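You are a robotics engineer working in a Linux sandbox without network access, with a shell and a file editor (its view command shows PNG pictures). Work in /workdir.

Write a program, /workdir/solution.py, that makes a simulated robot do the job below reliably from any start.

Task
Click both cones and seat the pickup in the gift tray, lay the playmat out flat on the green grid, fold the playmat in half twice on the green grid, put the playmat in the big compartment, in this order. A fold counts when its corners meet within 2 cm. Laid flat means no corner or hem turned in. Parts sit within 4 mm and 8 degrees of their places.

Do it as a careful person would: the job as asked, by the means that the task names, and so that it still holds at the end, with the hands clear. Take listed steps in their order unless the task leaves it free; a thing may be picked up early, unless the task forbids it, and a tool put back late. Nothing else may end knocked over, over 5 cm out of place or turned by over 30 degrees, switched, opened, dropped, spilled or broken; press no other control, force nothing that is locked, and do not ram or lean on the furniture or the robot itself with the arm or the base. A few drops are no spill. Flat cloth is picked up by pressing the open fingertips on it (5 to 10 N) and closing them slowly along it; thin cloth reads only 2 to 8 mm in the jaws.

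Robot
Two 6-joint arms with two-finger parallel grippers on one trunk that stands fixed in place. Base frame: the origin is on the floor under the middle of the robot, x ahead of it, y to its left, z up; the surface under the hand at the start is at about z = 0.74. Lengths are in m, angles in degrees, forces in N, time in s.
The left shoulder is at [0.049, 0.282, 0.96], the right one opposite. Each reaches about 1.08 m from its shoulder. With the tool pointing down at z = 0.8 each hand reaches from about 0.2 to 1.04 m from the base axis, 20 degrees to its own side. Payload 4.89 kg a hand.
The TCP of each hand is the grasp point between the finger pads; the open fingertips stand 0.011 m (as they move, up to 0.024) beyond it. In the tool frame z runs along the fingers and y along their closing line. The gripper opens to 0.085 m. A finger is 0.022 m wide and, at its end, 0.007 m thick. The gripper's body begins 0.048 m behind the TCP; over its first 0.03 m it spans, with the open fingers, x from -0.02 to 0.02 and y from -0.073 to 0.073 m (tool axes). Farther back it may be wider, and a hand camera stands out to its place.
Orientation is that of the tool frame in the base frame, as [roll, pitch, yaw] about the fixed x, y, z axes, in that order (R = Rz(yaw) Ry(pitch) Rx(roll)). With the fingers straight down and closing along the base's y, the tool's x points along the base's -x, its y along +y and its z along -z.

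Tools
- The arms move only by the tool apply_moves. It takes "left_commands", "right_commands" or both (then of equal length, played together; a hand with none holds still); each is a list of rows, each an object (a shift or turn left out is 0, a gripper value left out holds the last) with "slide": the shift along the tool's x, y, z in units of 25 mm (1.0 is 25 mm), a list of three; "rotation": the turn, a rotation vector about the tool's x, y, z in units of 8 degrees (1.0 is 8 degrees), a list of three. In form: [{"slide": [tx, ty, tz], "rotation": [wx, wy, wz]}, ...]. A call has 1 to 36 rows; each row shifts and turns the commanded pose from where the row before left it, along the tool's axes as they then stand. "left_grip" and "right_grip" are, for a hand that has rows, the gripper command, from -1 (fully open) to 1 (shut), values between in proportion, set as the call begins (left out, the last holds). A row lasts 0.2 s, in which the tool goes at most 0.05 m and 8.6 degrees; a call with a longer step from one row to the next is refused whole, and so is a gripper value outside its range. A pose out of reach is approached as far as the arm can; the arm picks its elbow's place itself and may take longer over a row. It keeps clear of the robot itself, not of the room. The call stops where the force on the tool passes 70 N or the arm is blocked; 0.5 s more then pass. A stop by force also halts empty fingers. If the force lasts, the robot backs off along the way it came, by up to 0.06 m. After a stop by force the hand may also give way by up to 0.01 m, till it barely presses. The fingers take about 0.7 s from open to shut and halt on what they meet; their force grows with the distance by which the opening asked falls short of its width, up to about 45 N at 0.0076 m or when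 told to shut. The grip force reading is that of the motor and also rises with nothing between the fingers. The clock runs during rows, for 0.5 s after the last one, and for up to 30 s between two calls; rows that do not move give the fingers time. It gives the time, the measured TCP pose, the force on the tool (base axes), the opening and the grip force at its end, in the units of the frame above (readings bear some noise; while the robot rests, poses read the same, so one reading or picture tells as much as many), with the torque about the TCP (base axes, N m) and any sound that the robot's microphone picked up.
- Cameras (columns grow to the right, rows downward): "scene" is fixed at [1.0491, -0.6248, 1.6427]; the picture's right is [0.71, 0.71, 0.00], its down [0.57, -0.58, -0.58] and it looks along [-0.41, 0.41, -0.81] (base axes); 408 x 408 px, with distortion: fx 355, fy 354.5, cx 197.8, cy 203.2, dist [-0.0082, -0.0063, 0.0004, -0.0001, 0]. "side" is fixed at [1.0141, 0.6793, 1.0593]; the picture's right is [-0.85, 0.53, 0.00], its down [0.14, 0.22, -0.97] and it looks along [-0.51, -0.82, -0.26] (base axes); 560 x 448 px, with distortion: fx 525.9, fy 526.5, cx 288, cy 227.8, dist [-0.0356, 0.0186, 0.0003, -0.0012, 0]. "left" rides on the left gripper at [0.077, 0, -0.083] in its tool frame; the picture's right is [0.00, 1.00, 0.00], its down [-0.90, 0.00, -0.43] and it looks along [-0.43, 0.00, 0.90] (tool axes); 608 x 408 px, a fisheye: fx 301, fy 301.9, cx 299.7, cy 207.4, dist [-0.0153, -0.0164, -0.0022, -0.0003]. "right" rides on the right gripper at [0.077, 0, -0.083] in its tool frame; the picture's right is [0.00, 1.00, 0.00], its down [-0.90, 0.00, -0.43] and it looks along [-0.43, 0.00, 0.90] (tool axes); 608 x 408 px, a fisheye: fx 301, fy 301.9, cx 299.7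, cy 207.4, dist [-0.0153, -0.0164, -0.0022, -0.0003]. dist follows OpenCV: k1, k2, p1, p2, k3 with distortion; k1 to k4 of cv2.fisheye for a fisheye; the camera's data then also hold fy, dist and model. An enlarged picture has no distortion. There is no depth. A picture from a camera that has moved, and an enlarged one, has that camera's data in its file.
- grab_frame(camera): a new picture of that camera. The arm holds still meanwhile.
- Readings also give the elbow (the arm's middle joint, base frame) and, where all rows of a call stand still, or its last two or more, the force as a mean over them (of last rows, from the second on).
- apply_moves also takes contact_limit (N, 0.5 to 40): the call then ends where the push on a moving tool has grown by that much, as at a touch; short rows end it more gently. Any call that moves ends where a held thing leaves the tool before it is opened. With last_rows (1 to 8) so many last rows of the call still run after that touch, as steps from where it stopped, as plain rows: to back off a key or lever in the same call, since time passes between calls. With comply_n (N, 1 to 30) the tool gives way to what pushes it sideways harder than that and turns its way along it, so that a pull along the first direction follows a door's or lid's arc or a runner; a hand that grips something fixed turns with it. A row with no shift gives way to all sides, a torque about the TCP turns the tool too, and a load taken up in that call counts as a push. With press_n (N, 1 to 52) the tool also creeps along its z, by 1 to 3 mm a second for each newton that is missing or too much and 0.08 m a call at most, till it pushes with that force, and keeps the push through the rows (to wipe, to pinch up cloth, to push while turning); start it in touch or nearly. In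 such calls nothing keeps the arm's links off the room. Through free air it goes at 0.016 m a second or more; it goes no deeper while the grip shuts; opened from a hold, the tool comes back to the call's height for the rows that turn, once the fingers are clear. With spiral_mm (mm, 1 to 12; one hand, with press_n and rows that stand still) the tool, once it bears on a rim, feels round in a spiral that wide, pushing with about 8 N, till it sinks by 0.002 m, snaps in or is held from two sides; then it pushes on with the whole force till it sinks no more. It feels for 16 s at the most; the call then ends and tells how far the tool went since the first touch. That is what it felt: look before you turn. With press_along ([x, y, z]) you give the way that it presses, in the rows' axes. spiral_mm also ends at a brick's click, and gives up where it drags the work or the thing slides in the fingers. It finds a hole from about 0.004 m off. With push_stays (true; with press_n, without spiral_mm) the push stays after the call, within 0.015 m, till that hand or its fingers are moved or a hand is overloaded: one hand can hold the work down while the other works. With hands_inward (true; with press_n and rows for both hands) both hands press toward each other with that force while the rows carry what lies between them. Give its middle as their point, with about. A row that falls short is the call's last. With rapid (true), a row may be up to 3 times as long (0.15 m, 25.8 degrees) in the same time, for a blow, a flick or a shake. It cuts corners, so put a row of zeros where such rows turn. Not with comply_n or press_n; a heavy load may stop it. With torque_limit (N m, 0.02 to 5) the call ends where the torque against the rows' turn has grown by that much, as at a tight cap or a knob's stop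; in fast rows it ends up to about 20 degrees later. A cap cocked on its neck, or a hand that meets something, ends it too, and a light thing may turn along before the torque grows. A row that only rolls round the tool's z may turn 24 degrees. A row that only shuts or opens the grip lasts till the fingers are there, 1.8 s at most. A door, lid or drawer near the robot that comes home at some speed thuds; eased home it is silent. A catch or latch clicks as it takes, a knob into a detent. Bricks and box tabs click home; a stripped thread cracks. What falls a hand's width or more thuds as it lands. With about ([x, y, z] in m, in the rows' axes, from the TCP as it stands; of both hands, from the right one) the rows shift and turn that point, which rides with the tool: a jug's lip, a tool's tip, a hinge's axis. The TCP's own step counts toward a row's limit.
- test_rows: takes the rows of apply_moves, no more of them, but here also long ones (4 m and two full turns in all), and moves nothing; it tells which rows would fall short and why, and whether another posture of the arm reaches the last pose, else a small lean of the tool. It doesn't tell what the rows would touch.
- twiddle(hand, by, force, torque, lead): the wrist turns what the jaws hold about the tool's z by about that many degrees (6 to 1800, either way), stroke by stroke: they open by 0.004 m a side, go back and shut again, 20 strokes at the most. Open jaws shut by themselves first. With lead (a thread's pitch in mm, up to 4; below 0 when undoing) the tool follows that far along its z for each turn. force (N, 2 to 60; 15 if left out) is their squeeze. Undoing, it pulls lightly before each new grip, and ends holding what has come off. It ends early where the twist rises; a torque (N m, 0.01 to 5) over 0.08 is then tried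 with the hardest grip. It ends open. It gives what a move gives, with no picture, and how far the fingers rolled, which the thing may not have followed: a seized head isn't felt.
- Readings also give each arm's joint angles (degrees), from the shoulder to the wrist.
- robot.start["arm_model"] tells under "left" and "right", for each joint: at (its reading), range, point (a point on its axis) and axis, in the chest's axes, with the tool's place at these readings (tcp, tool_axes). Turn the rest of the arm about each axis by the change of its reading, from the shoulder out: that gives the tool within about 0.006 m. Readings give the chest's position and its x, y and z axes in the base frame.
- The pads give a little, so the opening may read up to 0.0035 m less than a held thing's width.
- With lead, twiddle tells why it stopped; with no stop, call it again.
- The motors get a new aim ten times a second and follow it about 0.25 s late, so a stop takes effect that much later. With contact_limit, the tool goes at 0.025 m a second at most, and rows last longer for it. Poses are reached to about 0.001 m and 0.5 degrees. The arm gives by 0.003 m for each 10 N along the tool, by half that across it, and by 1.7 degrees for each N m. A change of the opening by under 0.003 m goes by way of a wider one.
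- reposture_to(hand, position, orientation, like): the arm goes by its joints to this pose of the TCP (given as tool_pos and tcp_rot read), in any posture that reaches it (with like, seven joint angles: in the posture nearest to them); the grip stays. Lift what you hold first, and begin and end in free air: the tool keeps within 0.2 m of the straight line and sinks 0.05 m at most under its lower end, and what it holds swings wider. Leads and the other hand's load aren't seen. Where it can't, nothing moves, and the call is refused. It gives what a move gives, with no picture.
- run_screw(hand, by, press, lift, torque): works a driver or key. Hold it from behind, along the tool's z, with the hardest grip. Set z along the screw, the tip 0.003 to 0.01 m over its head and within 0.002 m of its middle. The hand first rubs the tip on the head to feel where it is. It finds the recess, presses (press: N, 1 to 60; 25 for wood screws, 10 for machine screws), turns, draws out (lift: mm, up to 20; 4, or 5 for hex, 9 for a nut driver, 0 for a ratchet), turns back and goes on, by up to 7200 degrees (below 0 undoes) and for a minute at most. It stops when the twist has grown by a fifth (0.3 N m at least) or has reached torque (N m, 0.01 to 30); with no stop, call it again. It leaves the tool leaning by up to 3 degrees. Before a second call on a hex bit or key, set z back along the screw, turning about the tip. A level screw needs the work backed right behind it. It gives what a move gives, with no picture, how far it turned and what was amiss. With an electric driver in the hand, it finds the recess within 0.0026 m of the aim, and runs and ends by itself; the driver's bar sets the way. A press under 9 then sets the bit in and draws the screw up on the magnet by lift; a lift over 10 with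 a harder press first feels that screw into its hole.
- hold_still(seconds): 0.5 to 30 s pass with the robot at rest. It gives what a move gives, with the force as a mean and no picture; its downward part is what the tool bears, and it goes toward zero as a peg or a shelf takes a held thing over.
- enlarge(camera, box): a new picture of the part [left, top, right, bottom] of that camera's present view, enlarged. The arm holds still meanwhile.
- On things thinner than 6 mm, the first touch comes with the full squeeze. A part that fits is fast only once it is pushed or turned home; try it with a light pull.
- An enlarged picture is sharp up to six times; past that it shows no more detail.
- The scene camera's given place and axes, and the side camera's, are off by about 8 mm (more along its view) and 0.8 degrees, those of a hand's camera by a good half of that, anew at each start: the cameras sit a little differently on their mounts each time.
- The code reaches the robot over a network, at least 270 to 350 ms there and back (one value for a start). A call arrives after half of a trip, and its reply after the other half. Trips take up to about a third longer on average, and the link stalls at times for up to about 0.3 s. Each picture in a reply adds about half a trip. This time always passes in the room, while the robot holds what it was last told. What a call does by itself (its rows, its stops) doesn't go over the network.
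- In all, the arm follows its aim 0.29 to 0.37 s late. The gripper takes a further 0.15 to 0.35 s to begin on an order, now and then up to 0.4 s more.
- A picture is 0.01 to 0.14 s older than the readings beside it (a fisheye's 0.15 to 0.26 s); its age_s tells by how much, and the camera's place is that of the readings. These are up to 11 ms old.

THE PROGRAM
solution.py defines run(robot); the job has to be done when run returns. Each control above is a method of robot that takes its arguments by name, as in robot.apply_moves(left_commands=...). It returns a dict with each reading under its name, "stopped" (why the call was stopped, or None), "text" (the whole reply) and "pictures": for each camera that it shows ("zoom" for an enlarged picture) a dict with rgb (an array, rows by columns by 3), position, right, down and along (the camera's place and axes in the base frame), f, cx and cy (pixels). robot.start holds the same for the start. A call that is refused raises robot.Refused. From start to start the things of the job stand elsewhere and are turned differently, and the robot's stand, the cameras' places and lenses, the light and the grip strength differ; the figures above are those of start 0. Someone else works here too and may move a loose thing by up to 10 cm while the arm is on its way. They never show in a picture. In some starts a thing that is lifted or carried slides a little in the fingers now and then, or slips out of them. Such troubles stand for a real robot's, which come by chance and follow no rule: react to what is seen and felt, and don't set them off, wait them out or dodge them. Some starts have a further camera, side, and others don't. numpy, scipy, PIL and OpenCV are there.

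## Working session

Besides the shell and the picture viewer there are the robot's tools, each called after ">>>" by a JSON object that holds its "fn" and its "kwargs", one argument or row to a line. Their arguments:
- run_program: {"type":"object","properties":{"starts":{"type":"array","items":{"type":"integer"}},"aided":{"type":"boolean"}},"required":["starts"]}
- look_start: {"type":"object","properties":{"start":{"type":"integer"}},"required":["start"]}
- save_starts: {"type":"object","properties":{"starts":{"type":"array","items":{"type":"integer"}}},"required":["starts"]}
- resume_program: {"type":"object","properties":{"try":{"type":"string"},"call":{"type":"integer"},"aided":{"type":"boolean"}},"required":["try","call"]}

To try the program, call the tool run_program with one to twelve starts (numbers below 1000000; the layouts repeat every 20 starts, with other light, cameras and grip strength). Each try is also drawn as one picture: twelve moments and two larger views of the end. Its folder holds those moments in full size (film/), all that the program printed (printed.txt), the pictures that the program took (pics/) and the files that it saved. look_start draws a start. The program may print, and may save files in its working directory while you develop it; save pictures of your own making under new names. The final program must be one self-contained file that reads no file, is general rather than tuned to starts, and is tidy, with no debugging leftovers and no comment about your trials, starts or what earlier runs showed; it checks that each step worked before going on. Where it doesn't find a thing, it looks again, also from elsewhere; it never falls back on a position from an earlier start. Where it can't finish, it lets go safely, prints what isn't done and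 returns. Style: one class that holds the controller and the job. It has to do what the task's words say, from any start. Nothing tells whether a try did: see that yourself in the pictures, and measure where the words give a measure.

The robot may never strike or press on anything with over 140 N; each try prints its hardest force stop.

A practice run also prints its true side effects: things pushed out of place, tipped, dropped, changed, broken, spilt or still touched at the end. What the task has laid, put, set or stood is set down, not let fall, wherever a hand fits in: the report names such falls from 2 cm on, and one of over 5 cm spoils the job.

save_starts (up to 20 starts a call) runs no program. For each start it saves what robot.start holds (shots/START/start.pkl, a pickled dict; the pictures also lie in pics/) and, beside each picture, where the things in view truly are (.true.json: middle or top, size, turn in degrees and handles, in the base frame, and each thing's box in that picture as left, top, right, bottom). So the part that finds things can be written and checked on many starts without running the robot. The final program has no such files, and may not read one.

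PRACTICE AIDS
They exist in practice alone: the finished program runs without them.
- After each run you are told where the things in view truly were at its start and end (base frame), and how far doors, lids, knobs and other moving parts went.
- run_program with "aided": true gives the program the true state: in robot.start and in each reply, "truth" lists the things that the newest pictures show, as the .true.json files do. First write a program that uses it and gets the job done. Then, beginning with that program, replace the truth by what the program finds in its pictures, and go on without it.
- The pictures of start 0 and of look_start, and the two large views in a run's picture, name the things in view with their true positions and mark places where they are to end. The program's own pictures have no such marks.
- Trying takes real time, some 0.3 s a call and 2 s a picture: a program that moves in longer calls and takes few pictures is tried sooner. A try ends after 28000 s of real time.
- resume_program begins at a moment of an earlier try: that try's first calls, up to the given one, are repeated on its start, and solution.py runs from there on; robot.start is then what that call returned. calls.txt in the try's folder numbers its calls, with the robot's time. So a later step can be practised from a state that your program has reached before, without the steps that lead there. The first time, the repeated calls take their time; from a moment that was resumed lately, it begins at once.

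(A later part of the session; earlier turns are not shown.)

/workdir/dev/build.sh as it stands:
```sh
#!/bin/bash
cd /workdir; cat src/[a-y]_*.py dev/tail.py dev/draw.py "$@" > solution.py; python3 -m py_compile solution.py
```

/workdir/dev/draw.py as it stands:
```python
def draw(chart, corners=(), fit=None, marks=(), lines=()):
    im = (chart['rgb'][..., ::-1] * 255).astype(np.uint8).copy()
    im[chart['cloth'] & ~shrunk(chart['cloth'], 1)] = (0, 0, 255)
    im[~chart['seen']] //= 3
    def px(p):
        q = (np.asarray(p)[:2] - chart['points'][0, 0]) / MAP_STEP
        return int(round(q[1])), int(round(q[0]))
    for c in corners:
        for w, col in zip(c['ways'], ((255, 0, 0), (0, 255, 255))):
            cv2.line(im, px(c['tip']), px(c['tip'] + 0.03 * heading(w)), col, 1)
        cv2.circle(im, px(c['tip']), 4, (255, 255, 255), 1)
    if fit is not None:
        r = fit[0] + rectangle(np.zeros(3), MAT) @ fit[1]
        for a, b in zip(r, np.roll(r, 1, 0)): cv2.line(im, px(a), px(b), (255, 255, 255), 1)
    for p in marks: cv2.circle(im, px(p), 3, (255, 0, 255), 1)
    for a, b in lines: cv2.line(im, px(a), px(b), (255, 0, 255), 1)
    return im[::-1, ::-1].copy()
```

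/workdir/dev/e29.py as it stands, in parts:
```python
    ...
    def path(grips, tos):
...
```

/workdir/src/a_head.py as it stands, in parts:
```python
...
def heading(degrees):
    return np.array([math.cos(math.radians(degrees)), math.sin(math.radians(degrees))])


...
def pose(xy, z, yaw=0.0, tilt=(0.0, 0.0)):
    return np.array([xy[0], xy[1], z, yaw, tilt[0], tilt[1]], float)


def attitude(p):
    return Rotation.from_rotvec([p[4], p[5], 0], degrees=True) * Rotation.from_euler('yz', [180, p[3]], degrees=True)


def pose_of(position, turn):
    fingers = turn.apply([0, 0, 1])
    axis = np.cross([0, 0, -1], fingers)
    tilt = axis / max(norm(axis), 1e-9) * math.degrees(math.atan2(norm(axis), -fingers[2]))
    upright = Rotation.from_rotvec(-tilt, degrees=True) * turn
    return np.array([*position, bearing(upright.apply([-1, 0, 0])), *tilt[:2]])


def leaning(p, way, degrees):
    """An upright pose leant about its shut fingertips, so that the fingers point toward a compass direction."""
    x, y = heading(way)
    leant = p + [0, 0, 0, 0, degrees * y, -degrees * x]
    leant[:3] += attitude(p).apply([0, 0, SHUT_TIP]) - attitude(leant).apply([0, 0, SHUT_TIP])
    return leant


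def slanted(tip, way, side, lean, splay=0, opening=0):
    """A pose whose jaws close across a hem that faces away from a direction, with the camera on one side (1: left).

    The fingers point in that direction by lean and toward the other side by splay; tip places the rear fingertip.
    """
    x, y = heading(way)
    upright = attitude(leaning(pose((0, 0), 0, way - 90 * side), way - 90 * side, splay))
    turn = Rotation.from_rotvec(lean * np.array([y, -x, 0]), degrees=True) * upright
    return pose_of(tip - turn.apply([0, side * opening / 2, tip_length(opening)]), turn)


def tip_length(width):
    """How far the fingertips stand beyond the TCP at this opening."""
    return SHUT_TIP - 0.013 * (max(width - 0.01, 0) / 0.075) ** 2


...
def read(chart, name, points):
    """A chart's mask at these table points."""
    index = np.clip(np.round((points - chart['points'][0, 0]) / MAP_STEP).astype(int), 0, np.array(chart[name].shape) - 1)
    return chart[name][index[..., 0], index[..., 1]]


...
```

```bash
cd /workdir; cat dev/tail.py dev/e39.py dev/e35.py; grep -n "def slanted" -A14 dev/edge.py
```

```text
    # ---- dev only
    def log(self, *a):
        print(round(self.reading['clock'], 1), *a)

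    def say(self, tag, h):
        l = self.reading
        extra = [x for x in l['text'].split('\n') if not x.startswith(('left', 'right', 'clock', 'chest'))]
        print(round(l['clock'], 1), tag, h, self.measured(h).round(4).tolist(), 'F', l[h + '_force'], 'w', l[h + '_gripper_width'], 'gf', l[h + '_grip_force'], extra)

    def peek(self, tag, near=None):
        _peeks[0] += 1
        if PEEK and near:
            _peeks[0] -= 1
            c = closeup(self, tag, self.fingertips(near) * [1, 1, 0] + [0, -0.04, TABLE + 0.02], 60 if 'side' in CAMS else 40, 'side' if 'side' in CAMS else 'scene')
            if c is not None: print(round(self.reading['clock'], 1), tag, (c - [0, 0, TABLE]).round(3).tolist())
        elif PEEK and 'side' in CAMS:
            c = snap(self, f'{_peeks[0]:02d}_{tag}', 'side', [110, 90, 430, 410])
        elif PEEK:
            c = snap(self, f'{_peeks[0]:02d}_{tag}', 'scene', [80, 70, 330, 320])
        else:
            return True
        if c is not None: print('     gaps', gaps(c))
        return True

    def ear_shot(self, tip):
        c = closeup(self, 'ear', at_height(tip, TABLE), 20, 'side' if 'side' in CAMS else 'scene') if PEEK else None
        if c is not None: truth(self, 'ear')

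    def jaw_shots(self, tag, hands):
        for h in hands if PEEK else ():
            _peeks[0] += 1
            pic = self.zoom(h, self.fingertips(h), 0.055)
            cv2.imwrite(f'x_{_peeks[0]:02d}_{tag}_{h}.png', (pic['rgb'][..., ::-1] * 255).astype(np.uint8))

    def mark(self, name, **extra):
        _marks[name] = _marks.get(name, -1) + 1
        self.extra = extra
        save_state(self, f'{name}{_marks[name]}' if name == 'scan' else name)

    def note(self, tag, chart, corners=(), marks=()):
        _peeks[0] += 1
        c = truth(self, tag)
        if c is not None: print('     gaps', gaps(c))
        if chart is None: return
        im = draw(chart, corners, None, marks)
        if c is not None:
            for k, p in enumerate(c):
                q = (p[:2] - chart['points'][0, 0]) / MAP_STEP
                at = (int(im.shape[1] - 1 - round(q[1])), int(im.shape[0] - 1 - round(q[0])))
                cv2.circle(im, at, 2, (0, 0, 0), -1); cv2.putText(im, 'ABCD'[k], (at[0] + 5, at[1]), 0, 0.4, (0, 0, 0))
        cv2.imwrite(f'x_{_peeks[0]:02d}_{tag}.png', im[50:-50, 50:-50])

_peeks = [0]
_marks = {}
PEEK = True
CAMS = ['side']
import pickle as _pk
np.set_printoptions(suppress=True, linewidth=200)
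_dev = GiftSetPacker.develop
_count = [0]
def _develop(self, hand, raw):
    _count[0] += 1
    _pk.dump({'hand': hand, 'raw': raw, 'reading': {k: v for k, v in self.reading.items() if k != 'pictures'},
              'state': {k: v for k, v in vars(self).items() if k not in ('robot', 'reading', 'first')}}, open(f'p{_count[0]:03d}.pkl', 'wb'))
    self.pic_no = _count[0]
    return _dev(self, hand, raw)
GiftSetPacker.develop = _develop

_truth = {}
class _Spy:
    def __init__(self, robot):
        self._r = robot
        self.start, self.Refused = robot.start, robot.Refused
        self.n = 0
    def __getattr__(self, name):
        f = getattr(self._r, name)
        def call(**kw):
            r = f(**kw)
            self.n += 1
            for t in r.get('truth') or []:
                _truth[t['name']] = t
            return r
        return call

def truth(j, tag=''):
    t = _truth.get('playmat')
    if t:
        print(round(j.reading['clock'], 1), 'call', j.robot.n, 'pic', _count[0], tag, 'TRUE', ((np.array(t['own_corners']) - [0, 0, TABLE]) * 1000).round().astype(int).tolist(), t.get('lies_open'))
        return np.array(t['own_corners'])

def top(j, name, hand='right'):
    x, y = j.grid[:2]
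    j.travel({hand: pose((x - 0.08, y), TABLE + 0.33)}, settle=1, grips={hand: OPEN})
    pic = j.zoom(hand, at_height((x, y), TABLE), 0.25)
    cv2.imwrite(f'x_{name}.png', (pic['rgb'][..., ::-1] * 255).astype(np.uint8))
    return truth(j, name)

def snap(j, name, cam='side', box=None):
    rep = j.robot.grab_frame(camera=cam) if box is None else j.robot.enlarge(camera=cam, box=box)
    cv2.imwrite(f'x_{name}.png', rep['pictures'][cam if box is None else 'zoom']['rgb'][..., ::-1])
    return truth(j, name)

def pinch(j, goals, opening, force=7, steps=None, tag='pinch'):
    hands = list(goals)
    z = TABLE + tip_length(opening)
    j.travel({h: pose(g[:2], z + 0.012, g[2]) for h, g in goals.items()}, grips=dict.fromkeys(hands, opening), settle=1)
    for h in hands:
        j.go(h, j.raised(h, -0.012), speed=0.05)
        j.rest([h], 3, press_n=force)
        j.say(tag + ' pressed', h)
        for w in steps or (0,):
            j.rest([h], 2, grip=w, press_n=force)
        j.say(tag + ' shut', h)

def pinch2(j, goals, opening, force=7, tag='pinch'):
    hands = list(goals)
    z = TABLE + tip_length(opening)
    j.travel({h: pose(g[:2], z + 0.012, g[2]) for h, g in goals.items()}, grips=dict.fromkeys(hands, opening), settle=1)
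    j.move({h: [j.raised(h, -0.011)] for h in hands}, speed=0.05, press_n=force, settle=2)
    for h in hands: j.say(tag + ' pressed', h)
    j.rest(hands, 1, grip=0, press_n=force)
    for h in hands: j.say(tag + ' shut', h)

def top(j, name, hand=None):
    x, y = j.grid[:2]
    pics = j.sweep([(x - 0.05, y + 0.15, y - 0.15, TABLE + 0.33, 0)])
    pts = at_height(lattice(j.grid, (0.56, 0.6), 0.001), TABLE + 0.002)
    ims = [sample(p, p['rgb'], pts) for p in pics]
    cost = [sample(p, p['hidden'], pts) * 5 + (np.abs(project(p, pts) - p['centre']) > p['centre'] - 8).any(-1) * 5 + norm(pts - p['position']) for p in pics]
    im = np.where((cost[0] < cost[1])[..., None], *ims)
    im = (im[::-1, ::-1, ::-1] * 255).astype(np.uint8).copy()
    c = truth(j, name)
    if c is not None:
        for k, p in enumerate(turned(c[:, :2] - j.grid[:2], -j.grid[2])):
            at = (int(round(300 - p[1] * 1000)), int(round(280 - p[0] * 1000)))
            cv2.circle(im, at, 4, (255, 0, 255), 1); cv2.putText(im, 'ABCD'[k], (at[0] + 5, at[1]), 0, 0.4, (255, 0, 255))
    cv2.imwrite(f'x_{name}.png', im)
    return c

def corner_shots(j, corners, tag, z=0.12):
    x, y = j.grid[:2]
    for k, c in enumerate(corners):
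        h = 'left' if c[1] > y else 'right'
        j.hover(h, c[:2], 0, TABLE + z)
        pic = j.zoom(h, at_height(c, TABLE), 0.05)
        cv2.imwrite(f'x_{tag}{k}.png', (pic['rgb'][..., ::-1] * 255).astype(np.uint8))

def pair(centre, way, half, z, yaws):
    return {h: pose(np.asarray(centre) + SIDE[h] * half * heading(way + 90), TABLE + z, yaws[h] + way) for h in HANDS}

def go2(j, *ps, **kw):
    ok = j.move({h: [p[h] for p in ps] for h in HANDS}, **kw)
    if not ok: print('NOT ok', j.reading['stopped'], j.measured('left').round(3), j.measured('right').round(3))

def gaps(c):
    return {a + b: round(float(norm(c['ABCD'.index(a)] - c['ABCD'.index(b)])) * 1000) for a, b in itertools.combinations('ABCD', 2)}

V = dict(over2=0.02, over3=0.026, flap={'left': 0.0, 'right': -0.009}, inward=0.002, arc=1, ahead=0.01, drag3=0.03, third=0, across=0, tow=0.08, scrape=1, insetC=0.01, open1=0.038, open2=0.044, first=0.015, iron='wipe', wipe=3, splayN=8, insetN=0.012, force2=12, tilt=18, align=0, lean=40, depth=0.04, inset=0.024, back=0.012, tip=20, pull=0.04, rounds=3, border=0.055, inset1=0.024, inset2=0.023, bias1=0, bias2=0, drag=0.04, offset=0, depth3=0.02)
import os as _os, time as _time
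def save_state(j, name):
    _pk.dump({k: v for k, v in vars(j).items() if k not in ('robot', 'reading', 'room')}, open(f'state_{name}.pkl', 'wb'))
    print('STATE', name, 'call', j.robot.n, 'clock', j.reading['clock'], 'wall', round(_time.time() - _t0))
_t0 = _time.time()
import sys as _sys, traceback as _tb
RUN, START = [int(x) for x in _os.path.basename(_os.getcwd()).split('_start')] if '_start' in _os.getcwd() else (0, 0)
def logged(f):
    def run(robot):
        out, _sys.stdout = _sys.stdout, open('log.txt', 'w', buffering=1)
        try:
            f(_Spy(robot))
        except Exception:
            _tb.print_exc(file=_sys.stdout); print('EXC', _tb.format_exc().splitlines()[-1], file=out)
        print('wall', round(_time.time() - _t0), _time.ctime())
        _sys.stdout = out
    return run
def restored(robot, run, name):
    j = GiftSetPacker.__new__(GiftSetPacker)
    vars(j).update(_pk.load(open(f'/workdir/runs/{run:03d}_start{START}/state_{name}.pkl', 'rb')))
    j.robot, j.reading = robot, robot.start
    return j

def closeup(j, name, point, half=45, cam='side'):
    c = CAM0[cam]
    d = np.asarray(point, float) - c['position']
    u, v = c['cx'] + c['f'] * (d @ c['right']) / (d @ c['along']), c['cy'] + c['f'] * (d @ c['down']) / (d @ c['along'])
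    h, w = c['rgb'].shape[:2]
    u, v = np.clip(u, half, w - half), np.clip(v, half, h - half)
    _peeks[0] += 1
    rep = j.robot.enlarge(camera=cam, box=[int(u - half), int(v - half), int(u + half), int(v + half)])
    cv2.imwrite(f'x_{_peeks[0]:02d}_{name}.png', rep['pictures']['zoom']['rgb'][..., ::-1])
    return np.array(_truth['playmat']['own_corners']) if 'playmat' in _truth else None
CAM0 = {}
def fingertips(j, h):
    p = j.measured(h)
    return p[:3] + attitude(p).apply([0, 0, tip_length(j.width(h))])
def finish(j):
    if norm(j.home[:2] - j.tray[:2]) > 0.02:
        j.slide_tray(j.home[:2] - j.tray[:2])
    j.travel({'right': j.within_reach('right', pose(j.in_tray((0, 0.02)) - [0.05, 0], TABLE + 0.26))}, settle=1, grips={'right': OPEN})
    pic = j.zoom('right', at_height(j.in_tray((0, 0.02)), TABLE), 0.19)
    cv2.imwrite('x_99_end.png', (pic['rgb'][..., ::-1] * 255).astype(np.uint8))
    c = truth(j, 'end')
    print('END gaps', gaps(c), 'in tray', turned(c[:, :2] - j.tray[:2], -j.tray[2]).round(3).tolist())

@logged
def run(robot):
    j = restored(robot, 41, 'fold1')
    CAM0['side'] = robot.grab_frame(camera='side')['pictures']['side']
    print(j.fold_again(j.scan(2)))
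    ch = j.scan(4); j.note('fold2', ch); j.mark('fold2')
    print(j.ends_of(ch))
    print(j.stow(ch))
    finish(j)
ORDER = [20, 22, 23, 24, 26, 27, 28, 29, 33, 36, 38, 39]

def finish(j):
    if norm(j.home[:2] - j.tray[:2]) > 0.02:
        j.slide_tray(j.home[:2] - j.tray[:2])
    j.travel({'right': j.within_reach('right', pose(j.in_tray((0, 0.02)) - [0.05, 0], TABLE + 0.26))}, settle=1, grips={'right': OPEN})
    pic = j.zoom('right', at_height(j.in_tray((0, 0.02)), TABLE), 0.19)
    cv2.imwrite('x_99_end.png', (pic['rgb'][..., ::-1] * 255).astype(np.uint8))
    c = truth(j, 'end')
    print('END gaps', gaps(c), 'in tray', turned(c[:, :2] - j.tray[:2], -j.tray[2]).round(3).tolist())

@logged
def run(robot):
    global CAMS, PEEK
    CAMS = list(robot.start['pictures'])
    CAM0.update(robot.start['pictures'])
    n = ORDER.index(START)
    var = dict(rounds=3, pull=0.04, border=0.055, offset=0, tilt=0, force2=10, insetN=0.012, open1=(0.044, 0.034)[n // 6])
    var.update([dict(tow=0.06, across=0), dict(tow=0.1, across=0), dict(tow=0.06, across=1), dict(tow=0.12, across=1)][n % 4])
    var.update([dict(first=0.015, insetC=0.01), dict(first=None, insetC=0.01), dict(first=0.002, insetC=0.005)][n % 3])
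    V.update(var)
    print('VARIANT', var)
    j = GiftSetPacker(robot)
    try:
        j.pack_parts()
    except RuntimeError as e:
        print('RIGID FAILED', e)
    save_state(j, 'rigid')
    j.home = j.tray.copy()
    j.clear_grid()
    j.note_clutter()
    j.fetch_mat()
    ch = j.lay_flat()
    truth(j, 'flat')
    plan = j.fold_once(ch)
    if not plan:
        print('FOLD FAILED'); return
    ch = j.scan(2)
    j.note('fold1', ch); j.mark('fold1', way=plan['way'])
    plan = j.fold_again(ch, plan['way'])
    if not plan:
        print('FOLD 2 FAILED'); return
    ch = j.scan(3)
    j.note('fold2', ch); j.mark('fold2', plan=plan)
    print('STOW', j.stow(plan))
    finish(j)
13:def slanted(tip, way, side, lean, splay=0, opening=0):
14-    x, y = heading(way)
15-    turn = Rotation.from_rotvec(lean * np.array([y, -x, 0]), degrees=True) * attitude(leaning(pose((0, 0), 0, way - 90 * side), way - 90 * side, splay))
16-    up = np.r_[heading(way) * math.cos(math.radians(lean)), math.sin(math.radians(lean))]
17-    return pose_of(np.array(tip) + [0, 0, TABLE] + opening / 2 * up - turn.apply([0, 0, tip_length(opening)]), turn)
18-
19-def hands_shot(j, tag, hands=HANDS):
20-    for h in hands:
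21-        _peeks[0] += 1
22-        pic = j.zoom(h, j.fingertips(h), 0.055)
23-        cv2.imwrite(f'x_{_peeks[0]:02d}_{tag}_{h}.png', (pic['rgb'][..., ::-1] * 255).astype(np.uint8))
24-
25-def near_scan(j, layers=2):
26-    x, y = j.grid[:2]
27-    return j.chart(j.sweep([(x - 0.1, y + 0.1, y - 0.16, TABLE + 0.3, 0)]), TABLE + layers * LAYER)
```

```bash
cd /workdir; sed -i 's/tip - turn.apply(\[0, side \* opening \/ 2, tip_length(opening)\])/tip - turn.apply([0, -side * opening \/ 2, tip_length(opening)])/' src/a_head.py; cat > /tmp/t.py <<'E'
import sys; sys.path.insert(0,'/workdir')
exec(open('/workdir/src/a_head.py').read().split('class GiftSetPacker')[0])
def sl2(tip, way, side, lean, splay=0, opening=0):
    x, y = heading(way)
    turn = Rotation.from_rotvec(lean * np.array([y, -x, 0]), degrees=True) * attitude(leaning(pose((0, 0), 0, way - 90 * side), way - 90 * side, splay))
    up = np.r_[heading(way) * math.cos(math.radians(lean)), math.sin(math.radians(lean))]
    return pose_of(np.array(tip) + opening / 2 * up - turn.apply([0, 0, tip_length(opening)]), turn)
for side in (1,-1):
    print(slanted(np.array([.38,0,.74]),0,side,40,8,.08), sl2([.38,0,.74],0,side,40,8,.08))
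E
python3 /tmp/t.py; cat src/c_survey.py
```

```text
[ 4.02573380e-01  1.76409637e-03  7.75327046e-01 -9.29158721e+01
 -8.68484946e+00 -3.97216484e+01] [ 4.02573380e-01  1.76409637e-03  7.75327046e-01 -9.29158721e+01
 -8.68484946e+00 -3.97216484e+01]
[ 4.02573380e-01 -1.76409637e-03  7.75327046e-01  9.29158721e+01
  8.68484946e+00 -3.97216484e+01] [ 4.02573380e-01 -1.76409637e-03  7.75327046e-01  9.29158721e+01
  8.68484946e+00 -3.97216484e+01]
    # ---------------------------------------------------------------- survey

    def find_grid(self, pics):
        """Middle and turn of the green grid, from its colour."""
        points = lattice(np.array([0.7, 0, 0]), (1.0, 1.6), 0.004)
        green = np.any([sample(pic, colour(pic, 'teal'), at_height(points, TABLE)) > 0.5 for pic in pics], 0)
        found = patches(grown(shrunk(green, 2), 2), 6, 2000)
        if not found:
            return None
        middle, size, yaw = cv2.minAreaRect(points[found[0]].astype(np.float32))
        if abs(wrap(yaw, 180)) > 45:
            size, yaw = size[::-1], yaw + 90
        return np.array([*middle, wrap(yaw, 180)]) if np.abs(size - GRID).max() < 0.04 else None

    def grid_marks(self, pic):
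        """Points on the grid's inner lines, as rows of: pixel, the grid axis across the line, the line's offset."""
        step = 0.0005
        points = at_height(lattice(self.grid, GRID, step), TABLE)
        green = shrunk(sample(pic, colour(pic, 'teal'), points) > 0.5, 6)
        light = np.log(sample(pic, pic['rgb'].sum(-1), points) + 0.05)
        marks = []
        for axis, cells in enumerate(GRID_CELLS):
            flip = (lambda a: a.swapaxes(0, axis))
            ridge, usable, where = -ndimage.gaussian_filter(flip(light), (2, 5), order=(2, 0)), flip(green), flip(points)
            for line, j in itertools.product(range(1, cells), range(30, ridge.shape[1] - 30, 24)):
                first = round((len(ridge) - 1) * line / cells) - 36
                profile = ridge[first:first + 73, j]
                i = int(np.argmax(profile))
                if usable[first:first + 73, j].all() and 0 < i < 72 and profile[i] > 5 * np.median(np.abs(profile)):
                    a, b, c = profile[i - 1:i + 2]
                    p, q = where[first + i, j], where[first + i + 1, j]
                    marks.append([*project(pic, p + (q - p) * (a - c) / (a - 2 * b + c) / 2), axis,
                                  (line / cells - 0.5) * GRID[axis]])
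        return np.array(marks).reshape(-1, 4)

    def calibrate(self, pics):
        """Finds both cameras' true mounts and the grid's place, such that all views agree on the grid's lines."""
        marks = [self.grid_marks(pic) for pic in pics]

        def misfit(x):
            errors = [x[:12] / np.tile([0.004] * 3 + [0.008] * 3, 2) * 0.3]
            for pic, m in zip(pics, marks):
                view = self.mounted(pic, x[6 * HANDS.index(pic['hand']):][:6])
                local = turned(on_plane(view, m[:, :2]) - x[12:14], -x[14] * 100)
                errors.append((np.where(m[:, 2] == 0, local[:, 0], local[:, 1]) - m[:, 3]) * 1000)
            return np.concatenate(errors)

        fit = least_squares(misfit, np.r_[np.zeros(12), self.grid / [1, 1, 100]], loss='soft_l1', f_scale=0.3, x_scale=0.01)
        self.mount = {'left': fit.x[:6], 'right': fit.x[6:12]}
        self.grid = fit.x[12:] * [1, 1, 100]
        self.log('calib', [len(m) for m in marks], np.median(np.abs(fit.fun)).round(3), (fit.x[:12] * 1000).round(1), self.grid.round(4))
        good = [pic['hand'] for pic, m in zip(pics, marks) if len(m) > 40]
        return np.median(np.abs(fit.fun)) < 0.5 and all(good.count(hand) >= 3 for hand in HANDS)

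    def sweep(self, stops):
        """Pictures from both hands at each stop (x, the left hand's y, the right hand's y, z, the left hand's yaw)."""
        pics = []
        for x, left, right, z, yaw in stops:
            goals = {'left': pose((x, left), z, yaw), 'right': pose((x, right), z, -yaw)}
            self.travel({hand: self.within_reach(hand, goal) for hand, goal in goals.items()}, settle=1, grips=dict.fromkeys(HANDS, OPEN))
            pics += [self.look(hand) for hand in HANDS]
        return pics

    def survey(self):
        """Finds the grid, calibrates the cameras on it, and finds the gift tray and the parts."""
        pics = self.set_up_cameras()
        for stop in [(0.52, 0.25, -0.25, TABLE + 0.36, 0), (0.65, 0.2, -0.2, TABLE + 0.36, 0), None]:
            self.grid = self.find_grid(pics)
            if self.grid is not None:
                break
            require(stop, 'the green grid was not found')
            pics += self.sweep([stop])
        x, y = self.grid[:2]
        for stops in ([(x, y + 0.17, y - 0.17, TABLE + 0.22, -75), (x - 0.12, y + 0.28, y - 0.24, TABLE + 0.33, 0),
                       (x + 0.02, y + 0.2, y - 0.2, TABLE + 0.22, 40)],
                      [(x - 0.05, y + 0.36, y + 0.02, TABLE + 0.25, -30), (x - 0.05, y - 0.02, y - 0.36, TABLE + 0.25, -30)]):
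            pics += self.sweep(stops)
            calibrated = self.calibrate(pics)
            if calibrated:
                break
        require(calibrated, 'the hand cameras could not be calibrated on the grid')
        return [self.mounted(pic, self.mount[pic['hand']]) for pic in pics]

    def search(self, find):
        """Looks over the table from more and more places till find(pictures) gives something."""
        x, y = self.grid[:2]
        pics = []
        for stop in [(x - 0.08, y + 0.22, y - 0.22, TABLE + 0.33, 0), (x - 0.1, y + 0.45, y - 0.45, TABLE + 0.3, 0),
                     (x + 0.08, y + 0.2, y - 0.2, TABLE + 0.25, 0), (x, y + 0.3, y - 0.3, TABLE + 0.25, -70)]:
            pics += self.sweep([stop])
            found = find(pics)
            if found is not None:
                return found
        return None

    def spot_tray(self, pics):
        """Middle and turn of the gift tray from its blue outline; its -y end is the one with the white insert."""
        fits = []
        for pic in pics:
            for body in patches(colour(pic, 'blue') & ~pic['hidden'], 1, 1500)[:2]:
                mask = ndimage.binary_propagation(body, np.ones((3, 3)), (body | colour(pic, 'bluish')) & ~shrunk(pic['hidden'], 1))
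                middle, size, yaw = cv2.minAreaRect(on_plane(pic, outline(mask), TABLE + 0.02).astype(np.float32))
                if min(size) < 0.18 or max(size) > 0.45:
                    continue
                for start in (yaw, yaw + 90):
                    place, turn, misfit = fit_outline(pic, [(mask, TRAY_BOX)], at_height(middle, TABLE), spin(start), (0, 1, 5), 0.001)
                    frame = np.array([*place[:2], yaw_of(turn)])
                    ends = [sample(pic, mask, at_height(lattice(np.r_[self.in_tray((0, y), frame), frame[2]], (0.2, 0.04), 0.005), INSERT_TOP)).mean()
                            for y in (INSERT_Y, -INSERT_Y)]
                    if abs(ends[0] - ends[1]) > 0.4:
                        fits.append((misfit, frame + [0, 0, 180 * (ends[0] > ends[1])]))
        misfit, frame = min(fits, key=lambda fit: fit[0], default=(1, None))
        return frame if misfit < 0.005 else None

    def in_tray(self, local, frame=None):
        frame = self.tray if frame is None else frame
        return frame[:2] + turned(local, frame[2])

    def compartment(self):
        return np.r_[self.in_tray((0, COMPARTMENT_Y)), self.tray[2]]

    def fit_insert(self, pic, frame):
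        """Refines the tray's frame on the seams and the inner edge of the white insert; None if they don't show."""
        step, inner = 0.00025, INSERT_Y + INSERT_DEPTH / 2
        across = np.arange(-0.006, 0.006, step)
        probes = [((side * POCKET[0] / 2, INSERT_Y + y), 0) for side in (-1, 1) for y in (-0.028, -0.025, -0.022, 0.022, 0.026, 0.03, 0.034)]
        probes += [((x, inner), 1) for x in np.arange(-0.1, 0.101, 0.01)]
        behind = turned(pic['position'][:2] - frame[:2], -frame[2])[1] > inner
        hits = []
        for local, axis in probes:
            level = TABLE + TRAY_FLOOR if axis and behind else INSERT_TOP
            line = local + across[:, None] * np.eye(2)[axis]
            strip = line[:, None] + np.linspace(-0.001, 0.001, 5)[:, None] * np.eye(2)[1 - axis]
            red = np.log(sample(pic, pic['rgb'][..., 0], at_height(self.in_tray(strip, frame), level)).mean(1) + 0.05)
            signal = ndimage.gaussian_filter1d(red, 2, order=2 - axis, mode='nearest') * (-1 if axis else 1)
            i = int(np.argmax(signal))
            if 3 < i < len(line) - 4 and red[:4].min() > math.log(0.3) and signal[i] > (0.04 if axis else 0.004) and (axis or red[-4:].min() > math.log(0.3)):
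                hits.append((self.in_tray(line[i], frame), axis, local[axis]))
        axes = [axis for _, axis, _ in hits]
        if axes.count(0) < 4 or axes.count(1) < 6:
            return None

        def misfit(x):
            return [(turned(point - x[:2], -x[2])[axis] - offset) * 1000 for point, axis, offset in hits]

        fit = least_squares(misfit, frame, loss='cauchy', f_scale=0.3, x_scale=[0.001, 0.001, 0.3])
        agree = np.abs(fit.fun) < 0.6
        self.log('insert', fit.x.round(4), axes.count(0), axes.count(1), agree.mean().round(2))
        return fit.x if all(agree[np.array(axes) == axis].sum() >= 4 for axis in (0, 1)) and agree.mean() > 0.6 else None

    def toy_blue(self, pic):
        """The pixels that may show the pickup's body: blue ones, and in the blue compartment those unlike its floor."""
        opening = rectangle(self.compartment(), COMPARTMENT - 0.008)
        opening = np.linspace(opening, np.roll(opening, 1, 0), 8).reshape(-1, 2)
        floor = silhouette(pic, at_height(opening, TABLE + TRAY_FLOOR)) & silhouette(pic, at_height(opening, TABLE + TRAY_RIM)) & ~pic['hidden']
        blue = colour(pic, 'blue')
        if (floor & blue).sum() < 1000:
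            return blue
        shade = cv2.GaussianBlur(pic['rgb'], (0, 0), 0.7) / np.percentile(pic['rgb'][floor & blue], 60, axis=0)
        odd = floor & ((shade[..., 1] > 1.17) | (shade[..., 2] < 0.45) | (shade[..., 2] > 1.2 * shade[..., 0] + 0.15))
        return odd | (blue & ~ndimage.binary_propagation(floor & blue, mask=blue))

    def part_masks(self, pic, kind, scale):
        """Patches of a picture that may be a cone or the pickup, as lists of masks; scale is in pixels a metre."""
        if kind == 'cone':
            lime = grown(colour(pic, 'lime') & (pic['hsv'][..., 1] > 0.3), 0.004 * scale)
            masks = patches(colour(pic, 'orange'), 0.012 * scale, 8e-5 * scale ** 2)
            return [[m] for m in masks if (m & lime).sum() < 0.5 * m.sum() and np.median(pic['hsv'][m][:, 0]) > 12]
        blue, yellow = self.toy_blue(pic), colour(pic, 'yellow')
        roofs = patches(shrunk(yellow, 1) & grown(blue, 0.012 * scale), 0.002 * scale, 5e-5 * scale ** 2)
        bodies = [body for body in patches(blue | yellow, 0.004 * scale, 4e-4 * scale ** 2) if (body & blue).any()]
        return [[body, *[grown(roof, 2) & yellow for roof in roofs if (body & roof).any()][:1]] for body in bodies]

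    def fit_part(self, pic, kind, masks, level=TABLE, free_height=False):
        """Place, turn and misfit of a cone or the pickup that stands upright at about this level."""
        middle, size, yaw = cv2.minAreaRect(on_plane(pic, outline(masks[0]), level + 0.012).astype(np.float32))
        if max(size) > 0.12 or (kind == 'pickup' and len(masks) < 2):
            return at_height(middle, level), spin(0), 1.0
        free = (0, 1, 2) if free_height else (0, 1)
        if kind == 'cone':
            return fit_outline(pic, [(masks[0], CONE)], at_height(middle, level), spin(0), free)
        yaw += 90 * (size[0] < size[1])
        return min((fit_outline(pic, list(zip(masks, (PICKUP, ROOF))), at_height(middle, level), spin(start), free + (5,))
                    for start in (yaw, yaw + 180)), key=lambda fit: fit[2])

    def fit_fallen(self, pic, kind, mask, level=TABLE):
        """Place, turn (its top points along x), misfit and model of a cone or the pickup that has fallen over."""
        middle, size, yaw = cv2.minAreaRect(on_plane(pic, outline(mask), level + 0.012).astype(np.float32))
        if not 0.02 < max(size) < 0.12:
            return at_height(middle, level), spin(0), 1.0, None
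        yaw += 90 * ((size[0] < size[1]) == (kind == 'cone'))
        return min(((*fit_outline(pic, [(mask, model)], at_height(middle, level), spin(yaw + flip), (0, 1, 5)), model)
                    for model in FALLEN[kind] for flip in (0, 180)), key=lambda fit: fit[2])

    def spot_parts(self, pics, kind):
        """Where loose cones or pickups stand or lie, best seen first."""
        sightings = []
        for pic in pics:
            scale = pic['focus'][0] / (pic['position'][2] - TABLE) * 0.7
            for masks in self.part_masks(pic, kind, scale):
                place, _, misfit = self.fit_part(pic, kind, masks)
                if misfit > 0.003:
                    place, _, misfit, _ = self.fit_fallen(pic, kind, masks[0])
                    misfit += 0.001
                slant = norm(place[:2] - pic['position'][:2]) / (pic['position'][2] - TABLE)
                packed = any(norm(on_plane(pic, outline(masks[0]), INSERT_TOP + 0.01).mean(0) - self.slot(x)) < 0.025 for x in self.seated)
                if misfit < 0.003 and slant < 1.3 and -0.25 < place[0] - self.grid[0] < 0.4 and not packed:
                    sightings.append((misfit + 0.001 * slant, place[:2]))
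        found = []
        for score, place in sorted(sightings, key=lambda s: s[0]):
            if all(norm(place - other) > 0.024 for other in found):
                found.append(place)
                self.log('spot', kind, place.round(3), round(score, 4))
        return found
```

```bash
cd /workdir; cat src/d_parts.py
```

```text
    # ------------------------------------------------------- cones and pickup

    def hover(self, hand, xy, yaw=0.0, z=TABLE + 0.12, grip=OPEN):
        self.travel({hand: pose(xy, z, yaw)}, settle=2, grips={hand: grip})

    def reaches(self, hand, xy):
        return self.slack(hand, pose(xy, TABLE + 0.16)) > 0.004

    def free_grid(self, pics):
        """Points on the grid and how far each is from whatever stands on it, or from its edge."""
        step = 0.004
        points = lattice(self.grid, GRID + 4 * step, step)
        bare = np.any([sample(pic, colour(pic, 'teal'), at_height(points, TABLE)) > 0.5 for pic in pics], 0)
        bare = ndimage.binary_closing(bare) & (outside(self.grid, GRID, points) < 0)
        return points, ndimage.distance_transform_edt(bare) * step

    def free_spot(self):
        """A bare place on the grid that both hands reach."""
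        points, room = self.room
        points, room = points[::4, ::4].reshape(-1, 2), room[::4, ::4].ravel()
        room = np.minimum(room, outside(self.tray, TRAY, points))
        usable = [k for k in np.argsort(-room) if all(self.reaches(hand, points[k] + [0.02, 0]) for hand in HANDS)]
        require(usable and room[usable[0]] > 0.04, 'there is no free place to set a part down')
        return points[usable[0]]

    def floor_under(self, pic, mask):
        """The height on which a loose part rests: the insert's top, the floor of the gift tray or of the black toy tray, or the table."""
        place = on_plane(pic, outline(mask), INSERT_TOP + 0.01).mean(0)
        if outside(np.r_[self.slot(0), self.tray[2]], (TRAY[0], INSERT_DEPTH), place) < 0:
            return INSERT_TOP
        around = grown(mask, 28) & ~grown(mask, 14) & ~pic['hidden']
        black = (pic['hsv'][..., 2] < 0.45) & ~colour(pic, 'teal')
        return TABLE + TRAY_FLOOR * bool(outside(self.tray, TRAY, place) < 0 or (black & around).sum() > 0.6 * around.sum())

    def see_part(self, hand, kind, near, level=None):
        """The part closest to near, or None: its place and turn, its model if it has fallen over, and the enlarged picture."""
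        pic = self.zoom(hand, at_height(near, (level or TABLE) + 0.01), 0.06)
        scale = pic['focus'][0] / (pic['position'][2] - (level or TABLE))
        found = []
        for masks in self.part_masks(pic, kind, scale)[:3]:
            floor = level or self.floor_under(pic, masks[0])
            place, turn, misfit = self.fit_part(pic, kind, masks, floor, free_height=True)
            self.log('see', kind, place.round(4), round(yaw_of(turn), 1), round(misfit, 5), floor)
            faint = kind == 'pickup' and outside(self.compartment(), COMPARTMENT, place) < 0
            if misfit < 0.002 if faint else misfit < 0.0008 and abs(floor + 0.0005 - place[2]) < (0.004 if level else 0.007):
                found.append((*self.fit_part(pic, kind, masks, floor)[:2], None, pic))
            elif level is None:
                place, turn, misfit, model = self.fit_fallen(pic, kind, masks[0], floor)
                self.log('fallen', kind, place.round(4), round(yaw_of(turn), 1), round(misfit, 5), [model is m for m in FALLEN[kind]])
                if misfit < 0.0015:
                    found.append((place, turn, model, pic))
        found = [fit for fit in found if level or all(norm(fit[0][:2] - self.slot(x)) > 0.01 for x in self.seated)]
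        return min(found, key=lambda fit: norm(fit[0][:2] - near[:2]), default=None)

    def cone_yaw(self, pic, place):
        """The turn of the hand that keeps its fingers best clear of what stands round a cone."""
        hue, saturation, value = np.moveaxis(pic['hsv'], -1, 0)
        taken = ~colour(pic, 'teal') & ((saturation > 0.3) | (value < 0.55 * np.percentile(value, 90)))
        taken &= ~grown(silhouette(pic, place + CONE), 8) & ~pic['hidden']

        def cost(yaw):
            fingers = [lattice(np.r_[place[:2] + turned((0, y), yaw), yaw], (0.034, 0.03), 0.002) for y in (-0.03, 0.03)]
            return sample(pic, taken, at_height(np.vstack(fingers), place[2] + 0.02)).mean() + abs(yaw) / 2000

        return min(range(-90, 91, 15), key=cost)

    def pickup_yaw(self, hand, place, turn):
        """The hand's turn for taking the pickup, so that the wrist can bring it to the pocket: bonnet to the tray's -x if possible."""
        options = []
        for flip, reverse in itertools.product((0, 180), (180, 0)):
            take, put = wrap(yaw_of(turn) + flip), wrap(self.tray[2] + reverse + flip)
            fits = self.can_turn(hand, pose(place, 0, take)) and self.can_turn(hand, pose(self.slot(0), 0, put))
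            options.append((not fits, reverse == 0, abs(take) + abs(put), take))
        return min(options)[3]

    def approach(self, hand, kind, near):
        """Brings the open hand over a loose part; gives its place and turn, its model if it has fallen, and the yaw to take it at."""
        yaw = 0
        for _ in range(4):
            self.hover(hand, near, yaw, TABLE + 0.12 + 0.03 * (outside(self.tray, TRAY, near) < 0))
            seen = self.see_part(hand, kind, near)
            if seen is None:
                return None
            place, turn, fallen, pic = seen
            if not self.reaches(hand, place):
                self.loose[kind].insert(0, place[:2])
                return None
            if fallen is not None:
                wanted = wrap(yaw_of(turn), 180)
            else:
                wanted = self.cone_yaw(pic, place) if kind == 'cone' else self.pickup_yaw(hand, place, turn)
            if norm(place[:2] - near[:2]) < 0.012 and abs(wanted - yaw) < 35:
                break
            near, yaw = place, wanted
        return place, turn, fallen, wanted

    def backed(self, p, by):
        """A pose drawn back along its fingers."""
        return p - np.r_[attitude(p).apply([0, 0, by]), 0, 0, 0]

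    def clasp(self, hand, goal, opening, widths):
        """Moves the open fingers round a part and shuts them; tells whether they hold something within this range of widths."""
        self.go(hand, self.backed(goal, 0.035), grip=opening, speed=0.15, settle=2)
        self.go(hand, goal, contact_limit=5, settle=1)
        if not self.reading['stopped']:
            self.rest([hand], grip=0)
            self.say('grasp', hand)
            if widths[0] < self.width(hand) < widths[1]:
                return True
        self.let_go(hand, opening)
        return False

    def let_go(self, hand, opening):
        self.rest([hand], grip=opening)
        self.go(hand, self.backed(self.aim[hand], 0.07), speed=0.15)

    def set_down(self, hand, xy, yaw, opening=0.05):
        """Stands whatever the hand holds on the table."""
        self.travel({hand: pose(xy, TABLE + 0.062, yaw)}, TABLE + 0.125, settle=1)
        self.feel_down(hand, 0.044)
        self.let_go(hand, opening)

    def grasp(self, hand, kind, place, turn, yaw):
        """Takes an upright part; gives how it sits in the jaws (place and turn in the tool frame, opening), or None."""
        width, opening, depth = (0.014, 0.04, 0.013) if kind == 'cone' else (0.029, 0.05, 0.011)
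        if not self.clasp(hand, pose(place, place[2] + depth + tip_length(width), yaw), opening, (width - 0.004, width + 0.004)):
            return None
        now = self.measured(hand)
        back = attitude(now).inv()
        held = back.apply(place - now[:3]), back * (turn if kind == 'pickup' else spin(yaw)), self.width(hand)
        self.go(hand, self.raised(hand, 0.05), speed=0.12, settle=1)
        return self.see_held(hand, kind, held)

    def move_aside(self, hand, place, yaw):
        """Takes the pickup by its ends, where something stands in the way at its sides, and sets it down in a free place."""
        spot, yaw, length = self.free_spot(), wrap(yaw + 90, 180), np.ptp(PICKUP[:, 0])
        self.hover(hand, place, yaw)
        if not self.clasp(hand, pose(place, place[2] + 0.004 + tip_length(length), yaw), length + 0.016, (length - 0.005, length + 0.005)):
            return place[:2]
        self.set_down(hand, spot, math.copysign(90, yaw), length + 0.016)
        return spot

    def stand_up(self, hand, kind, place, turn, model, yaw):
        """Moves a fallen part to a free place, takes it there with a leaning hand, and leans the other way so that it comes upright."""
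        def take(place, model, yaw, lean):
            width = np.ptp(model[:, 1])
            goal = leaning(pose(place, place[2] + SHUT_TIP + (0.0105 if lean else 0.004), yaw), yaw + 180, lean)
            return self.clasp(hand, self.backed(goal, tip_length(width) - SHUT_TIP), min(width + 0.02, OPEN), (0.25 * width, width + 0.004))

        def swing(way):
            return [leaning(pose(spot, TABLE + SHUT_TIP + height, way), way + 180, lean) for height, lean in ((0.09, 45), (0.04, 45), (0.04, -40))]

        spot, opening = self.free_spot(), min(np.ptp(model[:, 1]) + 0.02, OPEN)
        ways = [way for way in range(-120, 121, 30) if self.margin([{hand: p} for p in swing(way)]) > 0.01]
        require(ways, f'the {kind} has fallen over and cannot be stood up')
        way = max(ways, key=lambda way: min(outside(self.tray, TRAY, spot + 0.08 * heading(way)), 0.08) - abs(abs(way) - 90) / 3000)
        if not take(place, model, yaw, 0):
            return spot
        self.set_down(hand, spot, wrap(yaw + way - yaw_of(turn)), opening)
        seen = self.approach(hand, kind, spot)
        if seen and seen[2] is not None:
            way += wrap(yaw_of(seen[1]) - way)
            self.travel({hand: swing(way)[0]}, settle=1)
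            if take(seen[0], seen[2], way, 45):
                self.go(hand, *swing(way)[1:], speed=0.08)
                self.feel_down(hand, 0.035, force=2)
                self.say('righted', hand)
                self.let_go(hand, opening)
        return spot

    def see_held(self, hand, kind, held):
        """How the part now sits in the jaws; None if it is gone or sits badly."""
        if self.width(hand) < 0.005:
            return None
        now = self.measured(hand)
        tool = attitude(now)
        place, turn = now[:3] + tool.apply(held[0]), tool * held[1]
        if kind == 'cone':
            place += turn.apply([0, 0, (self.width(hand) - held[2]) / CONE_TAPER])
        pic = self.zoom(hand, place + [0, 0, 0.012], 0.035 if kind == 'cone' else 0.05)
        if kind == 'cone':
            shapes = [(colour(pic, 'shaded orange'), CONE)]
        else:
            shapes = [(colour(pic, 'blue') | colour(pic, 'yellow'), PICKUP), (colour(pic, 'yellow'), ROOF)]
        fits = []
        for free in ((0, 1, 4), (0, 1, 2, 4)):
            fit = place, turn
            for margin in (50, 14):
                near = grown(silhouette(pic, fit[0] + fit[1].apply(SHAPE[kind])), margin) & ~shrunk(pic['hidden'], 3)
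                cut = [(grown(shrunk(mask & near, 2), 2), model) for mask, model in shapes]
                if min(mask.sum() for mask, _ in cut) < 300:
                    return None
                fit = fit_outline(pic, cut, *fit[:2], free, 0.0002)
            fits.append(fit)
        place, turn, misfit = fits[int(fits[1][2] < fits[0][2] - 0.0002)]
        self.log('held', held[0].round(4), [(tool.inv().apply(f[0] - now[:3]).round(4), round(f[2], 5)) for f in fits], turn.as_euler('zyx', degrees=True).round(1))
        if misfit > 0.0008 or norm(place - now[:3]) > 0.06 or turn.apply([0, 0, 1])[2] < math.cos(math.radians(25)):
            return None
        return tool.inv().apply(place - now[:3]), tool.inv() * turn, self.width(hand)

    def holding_at(self, held, xy, z, yaw):
        """The hand pose that brings the held part to this place and turn; a lean of a few degrees is left as it is."""
        goal = pose_of(np.zeros(3), spin(yaw) * held[1].inv())
        if norm(goal[4:]) < 3:
            goal[4:] = 0
        goal[:3] = at_height(xy, z) - attitude(goal).apply(held[0])
        return goal

    def slot(self, x):
        return self.in_tray((x, INSERT_Y))

    def see_insert(self, hand):
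        """Renews the tray's frame from the insert's seams; tells whether they showed."""
        frame = self.fit_insert(self.zoom(hand, at_height(self.slot(0), INSERT_TOP), 0.12), self.tray)
        if frame is not None:
            self.tray = frame
        return frame is not None

    def see_peg(self, hand, x):
        """Shifts the tray's frame onto a peg, a dark spot on the white insert; tells whether it showed."""
        step = 0.0002
        points = at_height(lattice(np.r_[self.slot(x), 0], (0.036, 0.036), step), INSERT_TOP + PEG_HEIGHT / 2)
        pic = self.zoom(hand, points.mean((0, 1)), 0.03)
        clear = sample(pic, pic['hidden'] | grown(colour(pic, 'shaded orange') | colour(pic, 'blue'), 3), points) == 0
        value = sample(pic, pic['hsv'][..., 2], points)
        if clear.mean() < 0.4:
            return False
        dark, white = np.percentile(value[clear], [1.5, 50])
        for peg in patches(cleaned(clear & (value < (dark + white) / 2), 3), 1, 5e-5 / step ** 2):
            size = cv2.minAreaRect(points[peg][:, :2].astype(np.float32))[1]
            self.log('peg', (points[peg].mean(0)[:2] - self.slot(x)).round(4), np.round(size, 4), round(dark / white, 2))
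            if dark < 0.75 * white and 0.007 < min(size) < 0.014 and max(size) < 0.018 and not (peg & ~shrunk(np.pad(clear[1:-1, 1:-1], 1), 2)).any():
                self.tray[:2] += points[peg].mean(0)[:2] - self.slot(x)
                return True
        return False

    def line_up(self, hand, kind, held, x, yaw, height):
        """Brings the held part to this height over its slot, by sight of both; gives how it is held, or None."""
        for attempt in range(5):
            over = self.holding_at(held, self.slot(x), INSERT_TOP + 0.045, yaw())
            ahead = (0.01 if kind == 'cone' else 0) + 0.04 * (attempt in (2, 3))
            self.travel({hand: over + np.r_[ahead * heading(over[3]), 0, 0, 0, 0]}, TABLE + 0.125, settle=2)
            if self.width(hand) < 0.005:
                return None
            before = self.slot(x)
            if not (self.see_peg(hand, x) if kind == 'cone' else self.see_insert(hand)):
                self.renew_tray(hand)
            elif norm(self.slot(x) - before) < 0.015:
                break
        else:
            return None
        self.go(hand, self.holding_at(held, self.slot(x), INSERT_TOP + height + 0.012, yaw()), speed=0.1, settle=2)
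        held = self.see_held(hand, kind, held)
        if held is not None:
            self.home_in(hand, self.holding_at(held, self.slot(x), INSERT_TOP + height, yaw()))
        return held

    def renew_tray(self, hand):
        """Looks again, from higher up, where the gift tray stands."""
        for back in (0.0, 0.1):
            self.travel({hand: self.within_reach(hand, pose(self.tray[:2] + (0.04 - back, 0), TABLE + 0.27))}, settle=1)
            frame = self.spot_tray([self.look(hand)])
            if frame is not None:
                self.tray = frame
                return

    def sunk(self, hand, held):
        """How far the held part's foot is below the top of the insert."""
        now = self.measured(hand)
        return INSERT_TOP - now[2] - attitude(now).apply(held[0])[2]

    def click_cone(self, hand, held, x):
        """Pushes the held cone onto its peg; tells whether it clicked."""
        yaw = float(np.clip(yaw_of(attitude(self.aim[hand]) * held[1]), -20, 20))
        for _ in range(3):
            held = self.line_up(hand, 'cone', held, x, lambda: yaw, PEG_HEIGHT + 0.003)
            if held is None:
                return False
            self.feel_down(hand, PEG_HEIGHT + 0.007, force=6, speed=0.012)
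            self.say('touch %.4f' % self.sunk(hand, held), hand)
            if not self.heard('snap') and self.sunk(hand, held) < -0.005:
                self.rest([hand], 3, press_n=12, spiral_mm=4)
                self.say('spiral %.4f' % self.sunk(hand, held), hand)
            for force in (16, 28):
                if not self.heard('snap') and self.sunk(hand, held) > -0.004:
                    self.rest([hand], 3, press_n=force)
                    self.say('press %.4f' % self.sunk(hand, held), hand)
            if self.heard('snap') or self.is_fast(hand):
                self.let_go(hand, 0.04)
                return True
            self.go(hand, self.raised(hand, 0.03), speed=0.06)
        return False

    def is_fast(self, hand):
        """Tries with a light pull whether the held part is fixed."""
        self.go(hand, self.raised(hand, 0.012), speed=0.006, settle=2)
        return self.reading[hand + '_force'][2] < -2.5

    def seat_pickup(self, hand, held):
        """Lowers the held pickup into its pocket; tells whether it went in."""
        reverse = min((180, 0), key=lambda r: (not self.can_turn(hand, self.holding_at(held, self.slot(0), 0, self.tray[2] + r)), -r))
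        for attempt in range(3):
            held = self.line_up(hand, 'pickup', held, 0, lambda: self.tray[2] + reverse, 0.003)
            if held is None:
                return False
            self.feel_down(hand, POCKET_DEPTH + 0.006, force=3, speed=0.012)
            self.say('touch %.4f' % self.sunk(hand, held), hand)
            if attempt and self.sunk(hand, held) < POCKET_DEPTH / 2:
                self.rest([hand], 3, press_n=6, spiral_mm=4)
                self.say('spiral %.4f' % self.sunk(hand, held), hand)
            if self.sunk(hand, held) > POCKET_DEPTH / 2:
                self.let_go(hand, 0.045)
                return True
            self.go(hand, self.raised(hand, 0.03), speed=0.06)
        return False

    def is_seated(self, hand, kind, x):
        """Looks whether a part sits in its slot."""
        level = INSERT_TOP - (POCKET_DEPTH if kind == 'pickup' else 0)
        self.hover(hand, self.slot(x), self.aim[hand][3], TABLE + 0.15)
        self.see_insert(hand)
        seen = self.see_part(hand, kind, self.slot(x), level)
        if seen is None:
            return False
        askew = abs(wrap(yaw_of(seen[1]) - self.tray[2], 180)) if kind == 'pickup' else 0
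        self.log('seated', kind, (seen[0][:2] - self.slot(x)).round(4), round(askew, 1))
        return norm(seen[0][:2] - self.slot(x)) < (0.007 if kind == 'cone' else 0.004) and askew < 7

    def next_part(self, kind):
        """Where the next loose part of this kind is; looks round for it if that isn't known."""
        def loose(pics):
            self.room = self.free_grid(pics)
            return self.spot_parts(pics, kind) or None

        if not self.loose[kind]:
            self.loose[kind] = self.search(loose)
        require(self.loose[kind], f'the {kind} was not found')
        return self.loose[kind].pop(0)

    def pack_part(self, kind, x):
        """Gets a cone or the pickup into the slot at x along the insert."""
        missed = None
        for _ in range(14):
            near = self.next_part(kind)
            able = [hand for hand in HANDS[::-1] if self.reaches(hand, near)]
            if not able:
                continue
            hand = max(able, key=lambda h: min(self.slack(h, pose(p, TABLE + 0.16)) for p in (near, self.slot(x))))
            seen = self.approach(hand, kind, near)
            if seen is None:
                continue
            place, turn, fallen, yaw = seen
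            if fallen is not None:
                self.loose[kind].insert(0, self.stand_up(hand, kind, *seen))
                continue
            if missed is not None and norm(place - missed) < 0.004:
                missed, yaw = None, wrap(yaw + 90 * (kind == 'cone'), 180)
                if kind == 'pickup':
                    self.loose[kind].insert(0, self.move_aside(hand, place, yaw))
                    continue
            else:
                missed = place
            held = self.grasp(hand, kind, place, turn, yaw)
            if held and self.reaches(hand, self.slot(x)) and (self.click_cone(hand, held, x) if kind == 'cone' else self.seat_pickup(hand, held)):
                if self.is_seated(hand, kind, x):
                    self.seated.append(x)
                    return
                self.loose[kind].insert(0, self.slot(x))
            elif 0.005 < self.width(hand) < 0.035:
                spot = self.free_spot()
                self.set_down(hand, spot, 0)
                self.loose[kind].insert(0, spot)
            else:
                self.loose[kind] = []
        require(False, f'the {kind} could not be put in its place')

    def pack_parts(self):
        pics = self.survey()
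        self.room = self.free_grid(pics)
        self.tray = self.spot_tray(pics)
        if self.tray is None:
            self.tray = self.search(self.spot_tray)
        require(self.tray is not None, 'the gift tray was not found')
        self.loose = {kind: self.spot_parts(pics, kind) for kind in ('cone', 'pickup')}
        for kind, x in (('cone', -PEG_X), ('cone', PEG_X), ('pickup', 0)):
            self.pack_part(kind, x)
```

```bash
cd /workdir; dev/build.sh dev/e39.py
```

```text
(no output)
```

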